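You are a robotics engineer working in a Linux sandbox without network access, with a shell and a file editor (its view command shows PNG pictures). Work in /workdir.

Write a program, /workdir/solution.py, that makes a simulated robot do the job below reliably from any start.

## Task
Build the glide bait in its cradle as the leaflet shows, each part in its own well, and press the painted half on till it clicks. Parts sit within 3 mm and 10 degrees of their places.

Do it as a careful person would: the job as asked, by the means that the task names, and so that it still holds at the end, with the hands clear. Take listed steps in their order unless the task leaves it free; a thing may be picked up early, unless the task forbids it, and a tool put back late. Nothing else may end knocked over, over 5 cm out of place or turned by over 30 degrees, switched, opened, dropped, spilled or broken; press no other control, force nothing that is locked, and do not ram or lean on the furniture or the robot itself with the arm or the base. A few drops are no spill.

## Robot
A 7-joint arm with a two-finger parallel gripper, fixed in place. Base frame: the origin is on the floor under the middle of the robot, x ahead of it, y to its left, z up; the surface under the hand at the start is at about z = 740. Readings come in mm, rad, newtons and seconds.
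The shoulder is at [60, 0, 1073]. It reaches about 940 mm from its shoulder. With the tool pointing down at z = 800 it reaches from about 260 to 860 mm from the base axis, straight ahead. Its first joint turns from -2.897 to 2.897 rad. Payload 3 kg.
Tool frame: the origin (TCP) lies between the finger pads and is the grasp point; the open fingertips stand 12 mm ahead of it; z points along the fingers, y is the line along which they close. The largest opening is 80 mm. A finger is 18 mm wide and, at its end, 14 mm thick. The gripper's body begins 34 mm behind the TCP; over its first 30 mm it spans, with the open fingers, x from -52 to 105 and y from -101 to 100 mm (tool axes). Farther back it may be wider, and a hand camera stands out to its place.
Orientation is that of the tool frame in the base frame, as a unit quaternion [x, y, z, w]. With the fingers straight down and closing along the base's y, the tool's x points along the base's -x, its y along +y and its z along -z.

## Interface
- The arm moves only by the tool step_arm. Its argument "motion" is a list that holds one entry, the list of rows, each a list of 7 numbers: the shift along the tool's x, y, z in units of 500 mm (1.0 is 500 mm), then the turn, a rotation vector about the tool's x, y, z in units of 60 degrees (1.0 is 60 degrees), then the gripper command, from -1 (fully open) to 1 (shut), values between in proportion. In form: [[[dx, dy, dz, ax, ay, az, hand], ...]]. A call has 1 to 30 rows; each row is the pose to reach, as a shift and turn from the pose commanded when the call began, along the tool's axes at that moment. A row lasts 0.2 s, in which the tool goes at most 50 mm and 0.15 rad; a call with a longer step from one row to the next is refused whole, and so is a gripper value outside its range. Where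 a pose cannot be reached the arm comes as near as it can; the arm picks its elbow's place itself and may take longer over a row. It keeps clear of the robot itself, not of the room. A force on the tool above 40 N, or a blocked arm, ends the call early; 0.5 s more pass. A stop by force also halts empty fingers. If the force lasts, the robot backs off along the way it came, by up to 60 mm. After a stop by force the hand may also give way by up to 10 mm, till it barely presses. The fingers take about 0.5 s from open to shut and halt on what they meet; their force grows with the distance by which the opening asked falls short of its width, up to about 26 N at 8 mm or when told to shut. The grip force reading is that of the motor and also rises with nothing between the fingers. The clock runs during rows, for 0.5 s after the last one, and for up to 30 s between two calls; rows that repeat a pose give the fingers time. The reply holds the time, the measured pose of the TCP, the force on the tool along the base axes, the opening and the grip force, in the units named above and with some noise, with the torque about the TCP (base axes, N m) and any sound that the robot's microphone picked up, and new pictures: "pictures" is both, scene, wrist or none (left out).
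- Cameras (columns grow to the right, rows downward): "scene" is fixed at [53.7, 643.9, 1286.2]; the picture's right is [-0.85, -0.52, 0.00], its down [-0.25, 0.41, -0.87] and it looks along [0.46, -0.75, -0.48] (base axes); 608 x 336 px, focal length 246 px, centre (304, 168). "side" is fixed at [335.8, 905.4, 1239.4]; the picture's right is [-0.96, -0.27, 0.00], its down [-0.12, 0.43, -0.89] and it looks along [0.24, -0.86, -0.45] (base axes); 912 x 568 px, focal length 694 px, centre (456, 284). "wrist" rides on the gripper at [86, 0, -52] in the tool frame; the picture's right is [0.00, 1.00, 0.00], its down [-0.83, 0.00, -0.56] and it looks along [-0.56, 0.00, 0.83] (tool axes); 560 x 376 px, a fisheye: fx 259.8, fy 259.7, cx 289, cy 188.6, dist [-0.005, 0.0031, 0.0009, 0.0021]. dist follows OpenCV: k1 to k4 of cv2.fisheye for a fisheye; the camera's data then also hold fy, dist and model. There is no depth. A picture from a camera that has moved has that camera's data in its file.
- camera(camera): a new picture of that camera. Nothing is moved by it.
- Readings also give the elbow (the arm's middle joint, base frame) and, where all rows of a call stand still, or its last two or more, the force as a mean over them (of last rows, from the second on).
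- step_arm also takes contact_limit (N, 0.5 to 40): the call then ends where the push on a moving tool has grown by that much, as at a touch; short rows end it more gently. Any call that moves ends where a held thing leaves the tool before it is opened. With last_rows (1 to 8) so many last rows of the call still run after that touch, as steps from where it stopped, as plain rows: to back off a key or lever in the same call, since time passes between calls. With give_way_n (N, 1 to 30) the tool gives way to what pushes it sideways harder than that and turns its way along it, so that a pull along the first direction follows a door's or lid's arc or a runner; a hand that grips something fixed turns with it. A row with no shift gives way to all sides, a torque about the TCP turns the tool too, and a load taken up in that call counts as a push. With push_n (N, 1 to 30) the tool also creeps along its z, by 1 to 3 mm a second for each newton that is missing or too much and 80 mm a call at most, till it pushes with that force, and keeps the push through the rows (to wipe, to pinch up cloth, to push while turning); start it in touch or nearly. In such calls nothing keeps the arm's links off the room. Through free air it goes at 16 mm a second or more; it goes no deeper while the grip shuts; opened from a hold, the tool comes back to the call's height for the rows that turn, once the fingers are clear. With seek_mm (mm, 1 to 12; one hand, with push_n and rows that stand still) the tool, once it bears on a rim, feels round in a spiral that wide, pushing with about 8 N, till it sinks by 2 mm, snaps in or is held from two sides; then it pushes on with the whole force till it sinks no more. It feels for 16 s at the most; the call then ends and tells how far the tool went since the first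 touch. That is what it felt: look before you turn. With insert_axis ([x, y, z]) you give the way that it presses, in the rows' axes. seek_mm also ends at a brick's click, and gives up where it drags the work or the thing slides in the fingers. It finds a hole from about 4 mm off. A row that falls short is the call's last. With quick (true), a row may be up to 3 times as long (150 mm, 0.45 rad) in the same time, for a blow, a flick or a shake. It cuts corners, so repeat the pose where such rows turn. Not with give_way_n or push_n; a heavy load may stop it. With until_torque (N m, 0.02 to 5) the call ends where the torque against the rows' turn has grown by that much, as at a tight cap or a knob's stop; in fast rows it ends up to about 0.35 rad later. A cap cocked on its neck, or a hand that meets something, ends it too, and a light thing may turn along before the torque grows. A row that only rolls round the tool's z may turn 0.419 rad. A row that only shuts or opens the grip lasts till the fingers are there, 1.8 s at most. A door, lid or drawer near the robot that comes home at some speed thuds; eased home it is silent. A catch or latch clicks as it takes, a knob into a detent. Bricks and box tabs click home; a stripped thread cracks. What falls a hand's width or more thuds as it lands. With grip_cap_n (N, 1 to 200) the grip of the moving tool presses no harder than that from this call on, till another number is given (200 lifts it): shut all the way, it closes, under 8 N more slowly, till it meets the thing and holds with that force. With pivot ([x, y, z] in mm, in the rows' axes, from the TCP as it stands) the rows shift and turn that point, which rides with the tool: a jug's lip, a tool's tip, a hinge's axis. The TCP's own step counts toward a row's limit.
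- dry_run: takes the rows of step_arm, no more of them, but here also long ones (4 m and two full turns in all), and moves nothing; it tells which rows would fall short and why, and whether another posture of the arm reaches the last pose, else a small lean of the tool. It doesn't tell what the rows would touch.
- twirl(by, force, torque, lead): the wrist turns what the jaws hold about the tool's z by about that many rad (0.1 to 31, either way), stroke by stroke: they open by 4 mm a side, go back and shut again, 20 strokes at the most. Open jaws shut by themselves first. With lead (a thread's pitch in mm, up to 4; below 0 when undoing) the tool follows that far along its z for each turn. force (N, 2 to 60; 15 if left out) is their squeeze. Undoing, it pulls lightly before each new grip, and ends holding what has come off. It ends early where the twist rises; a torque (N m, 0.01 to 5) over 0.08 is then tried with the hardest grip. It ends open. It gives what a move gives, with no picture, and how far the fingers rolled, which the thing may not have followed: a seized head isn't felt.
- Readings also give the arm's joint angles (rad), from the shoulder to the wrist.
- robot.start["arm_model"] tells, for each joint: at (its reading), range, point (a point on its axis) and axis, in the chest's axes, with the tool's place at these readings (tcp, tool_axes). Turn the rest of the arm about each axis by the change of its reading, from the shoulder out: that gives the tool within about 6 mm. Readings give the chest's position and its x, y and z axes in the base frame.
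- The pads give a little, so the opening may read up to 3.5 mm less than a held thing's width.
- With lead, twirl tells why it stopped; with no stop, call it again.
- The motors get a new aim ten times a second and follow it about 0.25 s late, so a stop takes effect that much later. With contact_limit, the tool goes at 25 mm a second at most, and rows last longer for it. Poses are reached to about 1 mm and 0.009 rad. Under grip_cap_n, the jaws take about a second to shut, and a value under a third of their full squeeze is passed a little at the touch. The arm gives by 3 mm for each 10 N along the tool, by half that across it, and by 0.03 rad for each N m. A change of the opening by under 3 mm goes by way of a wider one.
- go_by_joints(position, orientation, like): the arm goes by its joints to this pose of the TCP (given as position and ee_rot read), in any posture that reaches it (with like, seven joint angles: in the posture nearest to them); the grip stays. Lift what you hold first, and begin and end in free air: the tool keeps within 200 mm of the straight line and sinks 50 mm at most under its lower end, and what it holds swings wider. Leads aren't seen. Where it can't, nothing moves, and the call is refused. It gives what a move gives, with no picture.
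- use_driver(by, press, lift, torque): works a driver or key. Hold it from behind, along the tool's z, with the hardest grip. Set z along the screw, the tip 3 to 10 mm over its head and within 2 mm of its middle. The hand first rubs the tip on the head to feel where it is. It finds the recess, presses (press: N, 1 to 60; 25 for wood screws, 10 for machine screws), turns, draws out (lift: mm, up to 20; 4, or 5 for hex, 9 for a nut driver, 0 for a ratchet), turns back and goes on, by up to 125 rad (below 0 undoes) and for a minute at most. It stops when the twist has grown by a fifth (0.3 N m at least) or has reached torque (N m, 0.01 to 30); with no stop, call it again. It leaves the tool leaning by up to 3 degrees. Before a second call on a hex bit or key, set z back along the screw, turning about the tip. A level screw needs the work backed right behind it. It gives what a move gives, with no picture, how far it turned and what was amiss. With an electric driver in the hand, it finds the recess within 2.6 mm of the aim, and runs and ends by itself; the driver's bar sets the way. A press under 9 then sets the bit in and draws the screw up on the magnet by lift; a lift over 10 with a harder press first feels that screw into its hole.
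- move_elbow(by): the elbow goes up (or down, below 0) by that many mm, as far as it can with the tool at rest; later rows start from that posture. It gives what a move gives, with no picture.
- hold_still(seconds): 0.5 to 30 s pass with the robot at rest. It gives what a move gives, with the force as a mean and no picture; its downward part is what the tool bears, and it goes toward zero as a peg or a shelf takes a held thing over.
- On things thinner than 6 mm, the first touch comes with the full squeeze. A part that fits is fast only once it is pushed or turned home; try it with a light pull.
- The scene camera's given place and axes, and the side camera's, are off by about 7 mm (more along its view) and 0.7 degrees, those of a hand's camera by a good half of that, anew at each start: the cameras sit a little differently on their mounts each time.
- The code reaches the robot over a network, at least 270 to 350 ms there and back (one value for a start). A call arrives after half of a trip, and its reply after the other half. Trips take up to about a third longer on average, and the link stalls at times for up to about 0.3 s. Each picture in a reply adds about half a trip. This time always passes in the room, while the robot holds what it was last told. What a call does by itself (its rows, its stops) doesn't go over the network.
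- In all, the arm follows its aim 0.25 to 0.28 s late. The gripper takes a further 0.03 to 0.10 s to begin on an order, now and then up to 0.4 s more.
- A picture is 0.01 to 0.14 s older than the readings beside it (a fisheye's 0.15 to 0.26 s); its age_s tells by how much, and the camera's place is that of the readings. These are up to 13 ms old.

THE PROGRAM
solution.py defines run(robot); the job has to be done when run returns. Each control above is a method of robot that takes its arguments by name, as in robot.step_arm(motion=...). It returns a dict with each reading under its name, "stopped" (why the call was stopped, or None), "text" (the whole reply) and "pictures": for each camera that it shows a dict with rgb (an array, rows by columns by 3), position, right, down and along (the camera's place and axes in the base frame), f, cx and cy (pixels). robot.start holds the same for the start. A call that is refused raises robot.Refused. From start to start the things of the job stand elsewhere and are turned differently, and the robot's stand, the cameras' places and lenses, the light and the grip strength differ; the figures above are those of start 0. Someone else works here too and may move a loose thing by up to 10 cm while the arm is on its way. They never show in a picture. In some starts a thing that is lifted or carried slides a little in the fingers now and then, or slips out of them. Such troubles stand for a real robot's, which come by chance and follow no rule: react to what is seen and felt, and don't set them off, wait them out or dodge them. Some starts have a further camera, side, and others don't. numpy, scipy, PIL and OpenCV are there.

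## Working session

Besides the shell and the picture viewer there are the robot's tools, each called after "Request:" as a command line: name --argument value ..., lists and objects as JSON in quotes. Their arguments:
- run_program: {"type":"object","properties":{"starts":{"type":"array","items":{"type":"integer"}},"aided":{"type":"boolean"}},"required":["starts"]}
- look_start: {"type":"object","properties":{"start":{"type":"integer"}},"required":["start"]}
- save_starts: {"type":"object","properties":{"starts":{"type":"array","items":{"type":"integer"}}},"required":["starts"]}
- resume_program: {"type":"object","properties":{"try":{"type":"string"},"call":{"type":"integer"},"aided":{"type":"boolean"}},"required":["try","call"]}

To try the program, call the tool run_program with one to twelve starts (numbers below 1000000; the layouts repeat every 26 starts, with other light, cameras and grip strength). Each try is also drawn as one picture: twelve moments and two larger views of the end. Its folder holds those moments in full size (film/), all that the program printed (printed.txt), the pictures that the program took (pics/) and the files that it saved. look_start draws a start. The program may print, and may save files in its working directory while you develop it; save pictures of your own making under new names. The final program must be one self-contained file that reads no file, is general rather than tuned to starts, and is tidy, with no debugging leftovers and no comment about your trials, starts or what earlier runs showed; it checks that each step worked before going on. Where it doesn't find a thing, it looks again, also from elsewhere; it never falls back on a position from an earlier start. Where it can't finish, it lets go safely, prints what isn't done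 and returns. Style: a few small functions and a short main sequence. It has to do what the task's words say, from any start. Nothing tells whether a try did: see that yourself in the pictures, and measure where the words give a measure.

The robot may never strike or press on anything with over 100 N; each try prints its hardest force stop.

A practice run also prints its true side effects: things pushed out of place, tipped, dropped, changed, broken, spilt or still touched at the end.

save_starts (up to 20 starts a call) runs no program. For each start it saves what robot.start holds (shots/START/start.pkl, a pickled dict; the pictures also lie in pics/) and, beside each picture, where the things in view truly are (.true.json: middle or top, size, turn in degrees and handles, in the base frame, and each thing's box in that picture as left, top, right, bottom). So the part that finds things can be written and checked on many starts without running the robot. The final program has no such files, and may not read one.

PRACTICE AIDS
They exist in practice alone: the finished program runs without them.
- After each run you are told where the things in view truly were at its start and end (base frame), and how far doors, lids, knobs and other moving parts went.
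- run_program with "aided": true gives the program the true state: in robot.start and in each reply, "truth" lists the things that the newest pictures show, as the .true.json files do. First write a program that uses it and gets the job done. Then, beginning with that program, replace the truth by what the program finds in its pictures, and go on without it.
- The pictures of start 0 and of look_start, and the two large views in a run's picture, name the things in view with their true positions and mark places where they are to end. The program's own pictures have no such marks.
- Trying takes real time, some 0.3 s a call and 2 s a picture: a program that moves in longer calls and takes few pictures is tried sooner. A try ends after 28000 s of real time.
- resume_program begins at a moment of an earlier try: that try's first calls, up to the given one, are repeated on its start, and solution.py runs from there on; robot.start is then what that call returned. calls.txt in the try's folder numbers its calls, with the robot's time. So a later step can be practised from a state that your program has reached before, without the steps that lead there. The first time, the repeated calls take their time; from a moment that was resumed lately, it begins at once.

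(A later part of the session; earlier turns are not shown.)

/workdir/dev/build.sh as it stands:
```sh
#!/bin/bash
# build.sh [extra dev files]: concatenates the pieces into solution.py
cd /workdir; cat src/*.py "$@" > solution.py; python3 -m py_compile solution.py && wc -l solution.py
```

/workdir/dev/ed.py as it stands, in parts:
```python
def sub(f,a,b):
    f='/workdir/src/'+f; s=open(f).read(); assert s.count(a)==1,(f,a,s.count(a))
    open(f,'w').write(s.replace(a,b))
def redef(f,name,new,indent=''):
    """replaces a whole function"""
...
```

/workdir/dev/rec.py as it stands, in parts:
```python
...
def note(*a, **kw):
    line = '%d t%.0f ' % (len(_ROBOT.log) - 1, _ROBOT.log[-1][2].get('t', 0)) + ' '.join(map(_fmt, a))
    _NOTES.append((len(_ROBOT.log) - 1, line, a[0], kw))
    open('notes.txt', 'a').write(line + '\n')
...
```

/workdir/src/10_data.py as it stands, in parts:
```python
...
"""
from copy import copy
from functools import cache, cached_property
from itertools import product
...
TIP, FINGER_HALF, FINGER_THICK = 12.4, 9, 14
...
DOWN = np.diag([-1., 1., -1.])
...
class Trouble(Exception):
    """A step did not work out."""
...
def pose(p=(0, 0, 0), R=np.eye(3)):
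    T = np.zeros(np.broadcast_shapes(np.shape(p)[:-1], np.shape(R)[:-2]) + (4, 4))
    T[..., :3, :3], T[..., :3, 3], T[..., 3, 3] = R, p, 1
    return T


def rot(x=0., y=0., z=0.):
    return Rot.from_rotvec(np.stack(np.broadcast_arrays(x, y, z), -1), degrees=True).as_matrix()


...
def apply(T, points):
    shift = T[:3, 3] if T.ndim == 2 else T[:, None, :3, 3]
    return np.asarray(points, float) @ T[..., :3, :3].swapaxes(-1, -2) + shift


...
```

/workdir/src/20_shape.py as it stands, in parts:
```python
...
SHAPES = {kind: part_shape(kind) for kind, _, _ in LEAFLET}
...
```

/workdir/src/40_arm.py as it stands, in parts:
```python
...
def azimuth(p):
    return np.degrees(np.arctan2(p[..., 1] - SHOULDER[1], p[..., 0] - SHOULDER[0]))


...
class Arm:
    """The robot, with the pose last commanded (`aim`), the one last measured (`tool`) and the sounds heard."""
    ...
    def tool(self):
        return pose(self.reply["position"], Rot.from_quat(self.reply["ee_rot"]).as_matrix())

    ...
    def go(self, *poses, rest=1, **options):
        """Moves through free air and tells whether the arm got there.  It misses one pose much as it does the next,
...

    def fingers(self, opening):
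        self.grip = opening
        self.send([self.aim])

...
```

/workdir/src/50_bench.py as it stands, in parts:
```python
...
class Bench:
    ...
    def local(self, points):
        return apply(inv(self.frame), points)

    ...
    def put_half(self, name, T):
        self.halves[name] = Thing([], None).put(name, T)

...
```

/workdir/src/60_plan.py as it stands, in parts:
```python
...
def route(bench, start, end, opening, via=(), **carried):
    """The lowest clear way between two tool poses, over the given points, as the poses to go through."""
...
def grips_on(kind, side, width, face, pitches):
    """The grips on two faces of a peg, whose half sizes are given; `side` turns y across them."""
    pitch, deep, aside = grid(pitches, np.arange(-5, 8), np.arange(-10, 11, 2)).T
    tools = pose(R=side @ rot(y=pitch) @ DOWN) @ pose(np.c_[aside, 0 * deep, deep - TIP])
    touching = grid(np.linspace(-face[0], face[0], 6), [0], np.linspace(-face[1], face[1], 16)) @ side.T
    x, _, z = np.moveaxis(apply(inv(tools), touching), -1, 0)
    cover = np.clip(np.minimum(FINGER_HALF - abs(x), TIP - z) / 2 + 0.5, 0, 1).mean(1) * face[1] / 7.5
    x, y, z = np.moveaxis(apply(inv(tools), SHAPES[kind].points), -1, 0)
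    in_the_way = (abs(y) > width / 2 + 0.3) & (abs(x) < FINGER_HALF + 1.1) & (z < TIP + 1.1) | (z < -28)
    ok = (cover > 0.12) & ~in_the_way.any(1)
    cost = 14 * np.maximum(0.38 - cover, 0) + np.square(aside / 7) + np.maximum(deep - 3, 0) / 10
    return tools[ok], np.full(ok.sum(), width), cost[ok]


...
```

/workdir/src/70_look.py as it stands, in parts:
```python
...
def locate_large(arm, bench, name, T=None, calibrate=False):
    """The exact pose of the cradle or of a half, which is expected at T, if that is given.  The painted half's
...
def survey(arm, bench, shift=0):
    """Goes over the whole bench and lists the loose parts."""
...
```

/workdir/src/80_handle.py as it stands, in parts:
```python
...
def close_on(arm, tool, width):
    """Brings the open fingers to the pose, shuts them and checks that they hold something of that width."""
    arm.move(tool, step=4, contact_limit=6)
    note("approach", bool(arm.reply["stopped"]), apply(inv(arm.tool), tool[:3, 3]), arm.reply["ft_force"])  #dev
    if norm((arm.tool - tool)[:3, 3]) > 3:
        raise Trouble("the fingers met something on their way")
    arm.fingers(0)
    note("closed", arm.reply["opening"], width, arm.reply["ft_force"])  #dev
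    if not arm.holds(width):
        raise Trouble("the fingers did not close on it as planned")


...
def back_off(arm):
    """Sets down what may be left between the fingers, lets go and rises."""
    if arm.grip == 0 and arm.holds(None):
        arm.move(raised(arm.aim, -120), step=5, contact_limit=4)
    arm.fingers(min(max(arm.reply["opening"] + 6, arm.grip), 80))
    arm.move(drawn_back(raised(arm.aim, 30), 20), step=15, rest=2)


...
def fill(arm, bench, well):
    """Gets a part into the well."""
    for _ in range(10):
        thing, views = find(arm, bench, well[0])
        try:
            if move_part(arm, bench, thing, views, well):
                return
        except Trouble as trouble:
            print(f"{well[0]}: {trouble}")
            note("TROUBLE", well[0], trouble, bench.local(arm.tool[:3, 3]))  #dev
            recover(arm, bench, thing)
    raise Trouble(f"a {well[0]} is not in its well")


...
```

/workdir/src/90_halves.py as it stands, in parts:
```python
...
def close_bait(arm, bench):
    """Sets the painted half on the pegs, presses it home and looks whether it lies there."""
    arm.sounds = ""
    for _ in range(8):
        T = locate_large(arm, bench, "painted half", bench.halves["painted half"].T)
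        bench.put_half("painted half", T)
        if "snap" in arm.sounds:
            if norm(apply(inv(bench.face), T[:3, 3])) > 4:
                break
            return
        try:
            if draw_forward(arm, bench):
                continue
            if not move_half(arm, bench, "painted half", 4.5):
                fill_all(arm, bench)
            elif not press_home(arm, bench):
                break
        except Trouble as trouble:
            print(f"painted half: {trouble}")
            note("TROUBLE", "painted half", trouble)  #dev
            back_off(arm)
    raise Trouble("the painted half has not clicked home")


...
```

Request:
run_program --starts '[14]' --aided true

```text
start 14: the program ran to its end; ended at 57 s after 27 calls; force stops 0; side effects: none; picture: runs/025_start14/film.png
truly, at the start (base frame, mm): lower bait half middle [661.0, 99.0, 765.0], turned -90.0 degrees; grey lead weight middle [547.0, -298.0, 749.0], turned 33.0 degrees; grey lead weight middle [724.0, -102.0, 758.0], turned 173.0 degrees; grey lead weight middle [647.0, -238.0, 758.0], turned 9.0 degrees; grey lead weight middle [601.0, -185.0, 758.0], turned -139.0 degrees; brass rattle middle [642.0, -95.0, 758.0], turned -53.0 degrees; brass rattle middle [646.0, -288.0, 746.0], turned -176.0 degrees; brass rattle middle [513.0, -87.0, 758.0], turned 135.0 degrees; blue dowel middle [548.0, -94.0, 758.0], turned 4.0 degrees; blue dowel middle [766.0, -347.0, 749.0], turned -12.0 degrees; short hook hanger middle [786.0, -127.0, 754.0], turned 130.0 degrees; short hook hanger middle [495.0, -212.0, 749.0], turned 161.0 degrees; long line tie middle [636.0, -372.0, 749.0], turned 120.0 degrees; green back fin middle [675.0, 308.0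, 754.0], turned -29.0 degrees; yellow back fin middle [525.0, 312.0, 754.0], turned 29.0 degrees; red belly fin middle [734.0, 449.0, 754.0], turned 70.0 degrees
truly, at the end (base frame, mm): lower bait half middle [661.0, 99.0, 765.0], turned -90.0 degrees; grey lead weight middle [547.0, -298.0, 749.0], turned 33.0 degrees; grey lead weight middle [724.0, -102.0, 758.0], turned 173.0 degrees; grey lead weight middle [647.0, -238.0, 758.0], turned 9.0 degrees; grey lead weight middle [601.0, -185.0, 758.0], turned -139.0 degrees; brass rattle middle [642.0, -95.0, 758.0], turned -53.0 degrees; brass rattle middle [646.0, -288.0, 746.0], turned -176.0 degrees; brass rattle middle [513.0, -87.0, 758.0], turned 135.0 degrees; blue dowel middle [548.0, -94.0, 758.0], turned 4.0 degrees; blue dowel middle [766.0, -347.0, 749.0], turned -12.0 degrees; short hook hanger middle [786.0, -127.0, 754.0], turned 130.0 degrees; short hook hanger middle [495.0, -212.0, 749.0], turned 161.0 degrees; long line tie middle [636.0, -372.0, 749.0], turned 120.0 degrees; green back fin middle [675.0, 308.0, 754.0], turned -29.0 degrees; yellow back fin middle [525.0, 312.0, 754.0], turned 29.0 degrees; red belly fin middle [734.0, 449.0, 754.0], turned 70.0 degrees
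 1.19  0.25] [ 331.  150. 1165.] ['out of reach, approached as far as the arm can: row 1']
still 16.1 [ 1.93 -1.51  0.07] [ 0.   -0.08  0.  ] [ 0.6   1.04 -0.4   0.98  0.37  1.19  0.25] [ 331.  150. 1165.] []
go 19.0 [-0.3   0.84 -0.3 ] [-0.03 -0.   -0.03] [ 0.72  0.24 -0.6   2.35  0.24  0.61 -0.07] [ 198.   56. 1364.] []
elbow down 21.1 [ 0.    0.64 -0.2 ] [-0.03 -0.   -0.03] [ 1.41  0.76 -1.32  2.28  0.98  0.93 -0.56] [ 176.  216. 1288.] []
go (454, 47) 22.7 [-0.03  0.03  0.81] [-0.   -0.03 -0.  ] [ 1.88  0.69 -1.63  2.65  1.02  0.85 -0.59] [  80.  214. 1319.] []
go (456, np.float64(-130.0)) 24.8 [ 0.24 -0.45  0.12] [0.   0.   0.14] [ 1.35  0.57 -1.56  2.6   0.9   0.76 -0.95] [ 178.  147. 1339.] []
go (620, np.float64(-130.0)) 26.8 [-0.39  0.39 -0.63] [-0.03  0.07 -0.  ] [ 0.86  0.76 -1.15  2.07  0.9   0.94 -0.8 ] [ 276.  135. 1280.] []
go (572, 50) 28.8 [-0.24  1.47  0.39] [ 0.03 -0.03  0.03] [ 1.39  0.67 -1.28  2.29  0.89  0.86 -0.5 ] [ 177.  197. 1308.] []
go (454, 47) 30.5 [ 0.12  0.03 -0.39] [-0.   -0.07  0.03] [ 1.88  0.58 -1.63  2.67  0.93  0.75 -0.53] [  87.  186. 1338.] []
go (456, np.float64(-130.0)) 32.8 [ 0.12 -0.57 -0.57] [ 0.03 -0.03 -0.03] [ 1.35  0.44 -1.56  2.62  0.76  0.66 -0.86] [ 171.  110. 1359.] []
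go (620, np.float64(-130.0)) 34.8 [ 0.18 -0.72 -0.42] [ 0.03  0.07 -0.03] [ 0.8   0.69 -1.08  2.07  0.81  0.89 -0.76] [ 274.  116. 1291.] []
go (572, 50) 37.0 [0.15 0.51 0.06] [ 0.07  0.03 -0.07] [ 1.32  0.57 -1.2   2.29  0.78  0.79 -0.44] [ 186.  169. 1324.] []
go (454, 47) 38.7 [-0.09  0.06  0.12] [-0.1  -0.07 -0.07] [ 1.92  0.45 -1.68  2.69  0.79  0.66 -0.44] [  92.  148. 1362.] []
go (456, np.float64(-130.0)) 40.8 [0.24 0.21 1.47] [-0.03  0.07  0.07] [ 1.43  0.31 -1.66  2.64  0.56  0.61 -0.71] [ 154.   73. 1378.] []
go (620, np.float64(-130.0)) 42.8 [-0.69 -0.27 -0.39] [-0.03  0.07  0.07] [ 0.71  0.59 -0.97  2.09  0.68  0.82 -0.68] [ 266.   90. 1311.] []
go (572, 50) 44.9 [-0.33 -0.63 -0.12] [ 0.03 -0.07  0.  ] [ 1.2   0.43 -1.08  2.33  0.6   0.7  -0.33] [ 190.  128. 1343.] []
home 47.0 [-0.27  0.12 -0.75] [-0.  -0.1 -0. ] [ 2.38  0.66 -2.17  2.58  0.62  1.06 -0.23] [  -7.  156. 1353.] []
joints 53.2 [ 0.03 -0.38 -0.25] [-0.23  0.01  0.23] [-0.23 -0.42  0.48  2.61  0.24  0.92  0.07] [   7.   51. 1390.] []
still 54.3 [ 0.03 -0.18 -0.25] [-0.11  0.01  0.23] [-0.23 -0.42  0.48  2.61  0.24  0.92  0.07] [   7.   51. 1390.] []
go 56.3 [-0.51 -0.06 -0.36] [-0.03  0.1   0.  ] [-0.35  0.22  0.44  2.35 -0.16  0.6   0.21] [ 205.  -14. 1363.] []
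```

```bash
cd /workdir && head -12 runs/025_start14/printed.txt | cut -c1-330
```

```text
start 0.0 [0. 0. 0.] [ 0.  0. -0.] [ 0.07 -0.5  -0.83  2.46 -0.41  1.07 -0.49] [ -37.  -67. 1378.] []
go 3.5 [-0.84 -0.03 -0.12] [ 0.    0.   -0.03] [ 0.5   0.21 -0.39  2.36  0.14  0.6  -0.  ] [ 198.   38. 1365.] []
elbow up 4.7 [-0.94 -0.33 -0.02] [ 0.    0.   -0.03] [ 0.5   0.21 -0.39  2.36  0.14  0.6  -0.  ] [ 198.   38. 1367.] ['out of reach, approached as far as the arm can: row 1']
still 5.7 [-0.94 -0.33 -0.02] [ 0.    0.   -0.03] [ 0.5   0.21 -0.39  2.36  0.14  0.6  -0.  ] [ 200.   40. 1366.] []
elbow up again 6.9 [-0.94 -0.33 -0.02] [ 0.    0.   -0.03] [ 0.5   0.21 -0.39  2.36  0.14  0.6  -0.  ] [ 200.   40. 1366.] ['out of reach, approached as far as the arm can: row 1']
go 9.7 [ 1.23 -0.81 -0.33] [0.   0.03 0.  ] [ 0.53  1.02 -0.25  0.98  0.23  1.17  0.3 ] [ 337.  141. 1172.] []
elbow down 11.9 [ 1.53 -0.71  0.17] [ 0.   -0.08 -0.11] [ 0.91  1.37 -1.26  0.92  1.22  1.45  0.04] [ 318.  200. 1111.] []
still 13.0 [ 1.63 -1.01  0.17] [ 0.   -0.08  0.  ] [ 0.91  1.37 -1.26  0.92  1.22  1.45  0.04] [ 320.  199. 1110.] []
elbow up 15.1 [ 1.93 -1.31  0.07] [ 0.11 -0.08 -0.11] [ 0.6   1.04 -0.39  0.97  0.36  1.19  0.25] [ 331.  150. 1165.] ['out of reach, approached as far as the arm can: row 1']
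still 16.1 [ 1.93 -1.51  0.07] [ 0.   -0.08  0.  ] [ 0.6   1.04 -0.4   0.98  0.37  1.19  0.25] [ 331.  150. 1165.] []
go 19.0 [-0.3   0.84 -0.3 ] [-0.03 -0.   -0.03] [ 0.72  0.24 -0.6   2.35  0.24  0.61 -0.07] [ 198.   56. 1364.] []
elbow down 21.1 [ 0.    0.64 -0.2 ] [-0.03 -0.   -0.03] [ 1.41  0.76 -1.32  2.28  0.98  0.93 -0.56] [ 176.  216. 1288.] []
```

```bash
cd /workdir && cat runs/02*/notes.txt | grep HEARD | awk '{$1="";$2="";print}' | sort | uniq -c; cat dev/ed.py; grep -h TROUBLE runs/02[34]*/notes.txt | cut -d' ' -f4- | sed 's/\[.*//' | sort | uniq -c | sort -rn
```

```text
     10   HEARD snap
      1   HEARD thud
def sub(f,a,b):
    f='/workdir/src/'+f; s=open(f).read(); assert s.count(a)==1,(f,a,s.count(a))
    open(f,'w').write(s.replace(a,b))
def redef(f,name,new,indent=''):
    """replaces a whole function"""
    import re
    f='/workdir/src/'+f; L=open(f).read().split('\n')
    i=[k for k,l in enumerate(L) if l.startswith(indent+'def '+name+'(')]; assert len(i)==1,(f,name,i); i=i[0]
    j=i+1
    while j<len(L) and (not L[j].strip() or L[j].startswith(indent+' ')): j+=1
    while not L[j-1].strip(): j-=1
    open(f,'w').write('\n'.join(L[:i]+new.strip('\n').split('\n')*bool(new.strip())+L[j:]))
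      4 weight dropped 
      3 rattle dropped 
      2 weight it is not where it was 
      2 rattle stopped in row 17: the held thing left the tool; the commanded pose is now the measured one 
      2 hanger dropped 
      2 dowel dropped 
      1 yellow fin dropped 
      1 weight the fingers met something on their way 
      1 weight stopped in row 20: the held thing left the tool; the commanded pose is now the measured one 
      1 weight stopped in row 10: the held thing left the tool; the commanded pose is now the measured one 
      1 tie dropped 
      1 tail fin dropped 
      1 red fin stopped in row 19: the held thing left the tool; the commanded pose is now the measured one 
      1 red fin dropped 
      1 painted half stopped in row 9: the held thing left the tool; the commanded pose is now the measured one
      1 lower half the fingers met something on their way
      1 lower half stopped in row 10: the held thing left the tool; the commanded pose is now the measured one
      1 hanger stopped in row 15: the held thing left the tool; the commanded pose is now the measured one 
      1 green fin dropped 
      1 dowel the fingers met something on their way 
      1 dowel the fingers did not close on it as planned 
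      1 dowel stopped in row 20: the held thing left the tool; the commanded pose is now the measured one 
```

```bash
cd /workdir && cp -r src /tmp/src_024 && python3 - <<'E'
exec(open('/workdir/dev/ed.py').read())
sub('40_arm.py','''    def fingers(self, opening):
''','''    def unwind(self):
        """Takes the plain posture, with the elbow over the arm's plane, for the present pose."""
        plain = [np.radians(azimuth(self.aim[:3, 3])), 0, 0, 2.4, 0, 0.8, 0]
        with suppress(self.robot.Refused):
            self.reply = self.robot.go_by_joints(position=self.aim[:3, 3].tolist(), like=plain,
                                                 orientation=Rot.from_matrix(self.aim[:3, :3]).as_quat().tolist())
        note("UNWOUND", np.array(self.reply["joint angles"]), (self.tool - self.aim)[:3, 3], self.reply["stopped"])  #dev
        self.aim = self.tool

    def fingers(self, opening):
''')
sub('10_data.py','from copy import copy\n','from contextlib import suppress\nfrom copy import copy\n')
redef('70_look.py','travel','''
def mind_posture(arm, bench):
    """The elbow drifts aside with time, till the shoulder turns over.  That is undone high above the cradle."""
    if abs(arm.reply["joint angles"][2]) > 1.3:
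        above = apply(bench.frame, (0, -30, 200))
        if arm.go(*route(bench, arm.aim, pose(above, rot(z=azimuth(above)) @ DOWN), arm.reply["opening"])):
            arm.unwind()


def travel(arm, bench, end, step=40, rest=1, pictures="none", **carried):
    """Takes the tool to a pose on a clear way, and on a new one from wherever the arm falls short."""
    for _ in range(3):
        if not carried:
            mind_posture(arm, bench)
        if arm.go(*route(bench, arm.aim, end, arm.reply["opening"], **carried), step=step, rest=rest, pictures=pictures):
            return
        note("SHORT", bench.local(arm.tool[:3, 3]), bench.local(end[:3, 3]))  #dev
        carried.pop("via", None)
    raise Trouble("the arm fell short")
''')
sub('80_handle.py','''    if norm((arm.tool - tool)[:3, 3]) > 3:''','''    if norm((arm.tool - tool)[:3, 3]) > (3 if arm.reply["stopped"] else 5):''')
sub('60_plan.py','''    x, y, z = np.moveaxis(apply(inv(tools), SHAPES[kind].points), -1, 0)
    in_the_way''','''    on_edge = abs(x).min(1) > FINGER_HALF - 2.5
    x, y, z = np.moveaxis(apply(inv(tools), SHAPES[kind].points), -1, 0)
    in_the_way''')
sub('60_plan.py','''np.square(aside / 7) + np.maximum(deep - 3, 0) / 10
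''','''np.square(aside / 7) + np.maximum(deep - 3, 0) / 10 + 3 * on_edge
''')
sub('90_halves.py','''    arm.sounds = ""
''','')
redef('90_halves.py','run','''
def find_things(arm, bench):
    bench.put_half("painted half", locate_large(arm, bench, "painted half"))
    survey(arm, bench)


def twice(step, arm, *more):
    """Does a step of the job, and takes it up once more if it runs into trouble."""
    try:
        return step(arm, *more)
    except Trouble as trouble:
        print(f"{trouble}; trying once more")
        note("AGAIN", trouble)  #dev
        back_off(arm)
        return step(arm, *more)


def run(robot):
    arm = Arm(robot)
    try:
        bench = twice(get_bearings, arm)
        for step in (seat_lower_half, find_things, fill_all, close_bait):
            twice(step, arm, bench)
        print("Done: the glide bait is built and has clicked shut.")
    except (Trouble, robot.Refused) as trouble:
        print("Not done:", trouble)
    back_off(arm)
''')
E
dev/build.sh dev/rec.py; cat dev/plantest.py | head -40; sed -i 's/"TROUBLE"/"TROUBLE"/' dev/brief.py; cat dev/brief.py
```

```text
1750 solution.py
exec(open('/workdir/dev/ns.py').read())
import time
np.set_printoptions(precision=0)
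NAMES={'grey':'weight','brass':'rattle','blue':'dowel','short':'hanger','long':'tie','green':'green fin','yellow':'yellow fin','red':'red fin','orange':'tail fin'}
def true_things(s):
    out=[]
    for t in truth(s):
        k=NAMES.get(t['name'].split()[0])
        if not k: continue
        tilt=t['tilt'];up=unit(np.array(RESTS[k][0],float));ax=unit(np.cross(up,UP))
        if k=='hanger' and tilt>80: ax=np.array([0,1.,0]) if t['centre'][2] in(746,755) else np.array([-1.,0,0])
        if k=='tie' and tilt>80: ax=np.array([1.,0,0])
        R=rot(z=t['yaw'])@rot(*(ax*tilt));P=SHAPES[k].points@R.T
        T=pose(np.array(t['centre'])-(P.max(0)+P.min(0))/2,R)
        low=apply(T,SHAPES[k].points)[:,2].min();g=740 if low<745 else 749
        if abs(low-g)<3:T=raised(T,g-low)
        out.append((Thing([],None).put(k,T),tilt))
    return out
G=[]
def note(*a,**k): G.append(a[1])
if __name__=='__main__':
  for s in map(int,sys.argv[1:]):
    B=true_bench(s) if s!=1 else true_bench(4);b=Bench(B);b.halves={'lower half':Thing([],None).put('lower half',B),'painted half':Thing([],None).put('painted half',B@pose([0,195,-22.4]))}
    b.ground=fixtures(pose((0,260,0)));stamp(b.ground,rectangle(-570,-455,130,235),CLOTH_TOP);stamp(b.ground,np.array([(472,150),(480,200),(520,238),(590,200),(590,130),(520,128.)]),CLOTH_TOP)
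    th=true_things(s);b.loose=[t for t,_ in th];line=[];t0=time.time()
    for w in LEAFLET:
        c=[(t,tl) for t,tl in th if t.kinds[0]==w[0] and t in b.loose]
        if c:
            t,tl=c[0];xy=b.local(t.middle)[:2];out='';G.clear()
            if next_look(b,t,[],pose([500,0,900],DOWN),30) is None: out+=' NOLOOK'
            for n in range(4):
                p=plan_step(b,t,w)
                if p is None: out+=' FAIL';break
                if n or not p.into_well or p.cost>5 or G: out+=f" | {'ins' if p.into_well else 'park'} {G or ''} c{p.cost:.1f} w{p.width} lean {angle(p.pick[:3,2],-UP):.0f}/{angle((p.place@p.grip)[:3,2],-UP):.0f} res{angle(p.place[:3,2],UP):.0f}"
                G.clear()
                if p.into_well: break
                up=p.place[2,:3];up=(unit(np.array(RESTS[w[0]][0],float)) if w[0] not in RADII else UP) if up[2]>.9 else up;R=swing(p.place[:3,:3]@up,UP)@p.place[:3,:3]
                t.put(w[0],standing(w[0],R,at_height(p.place[:2,3],740))).weight=2
            if out: line.append(f'   {w[0]} t{tl} {xy}{out}\n')
            b.loose.remove(t)
import sys,re,glob
def nums(s): return re.findall(r'-?\d+\.?\d*|inf',s)
lo,hi=0,1e9
for run in sys.argv[1:]:
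    if ':' in run: run,lo,hi=run.split(':');lo=int(lo);hi=int(hi)
    f=glob.glob(f'/workdir/runs/{run}/notes.txt')[0];print('==',f)
    out=''
    for l in open(f):
        l=re.sub(r'\s+',' ',l.strip()).replace('[ ','[').replace(' ]',']');w=l.split(' ',3);k=w[2]
        if not lo<=int(w[0])<=hi or k in('spot','face','mount','off','pull'): continue
        n=nums(w[3])
        if k=='hover': out+=f' hov{n[3]}'
        elif k=='approach': out+=(' app!'+','.join(n[:3]) if 'True' in l else '')
        elif k=='closed': out+=f' w{n[0]}'
        elif k=='lowered': out+=f' L{float(n[2]):.1f}'
        elif k=='seat': out+=f' S{float(n[0]):.1f}/{n[1][1:]}'
        elif k=='in': out+=(f' ih({n[0]} {n[1][1:]}>{n[2][1:]})' if float(n[2])-float(n[1])>.15 else '')
        elif k=='plan': out+=' |'+re.sub(r'\(.*?\) ','',w[3]).replace('.00','').split(' grip')[0]
        elif k=='see': out+='\n'+w[0]+' '+re.sub(r' \[[^\[]*\]$','',re.sub(r'^\(.*?\) ','',w[3])).replace('up [','u[')
        else: out+='\n'+(l[:170].replace('stopped in row','r').replace('; the commanded pose is now the measured one','') if k!='stock' else w[0]+' stock')
    print(out)
```

```bash
cd /workdir && sed -i 's/\["joint angles"\]\[2\]) > 1.3/["joint angles"][2]) > 1.1/' src/70_look.py && dev/build.sh dev/rec.py && grep -c DROP solution.py; timeout 500 python3 dev/plantest.py 9 14 | cut -c1-170
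```

```text
1750 solution.py
0
9 33s 
   hanger t23 [269.  64.] | ins  c6.7 w6 lean 6/6 res0
   hanger t23 [280. 158.] | park  c1.3 w12 lean 5/18 res0 | ins  c2.8 w6 lean 15/0 res0
14 36s 
   rattle t90 [387.  88.] | park  c0.4 w18 lean 0/0 res90 | park  c7.0 w12 lean 35/49 res6 | ins  c0.4 w12 lean 0/0 res0
   hanger t25 [226. 228.] | park  c3.0 wNone lean 20/20 res25 | ins  c2.8 w6 lean 23/0 res0
   red fin t17 [-350.  176.] | ins  c6.8 w6 lean 4/12 res0
```

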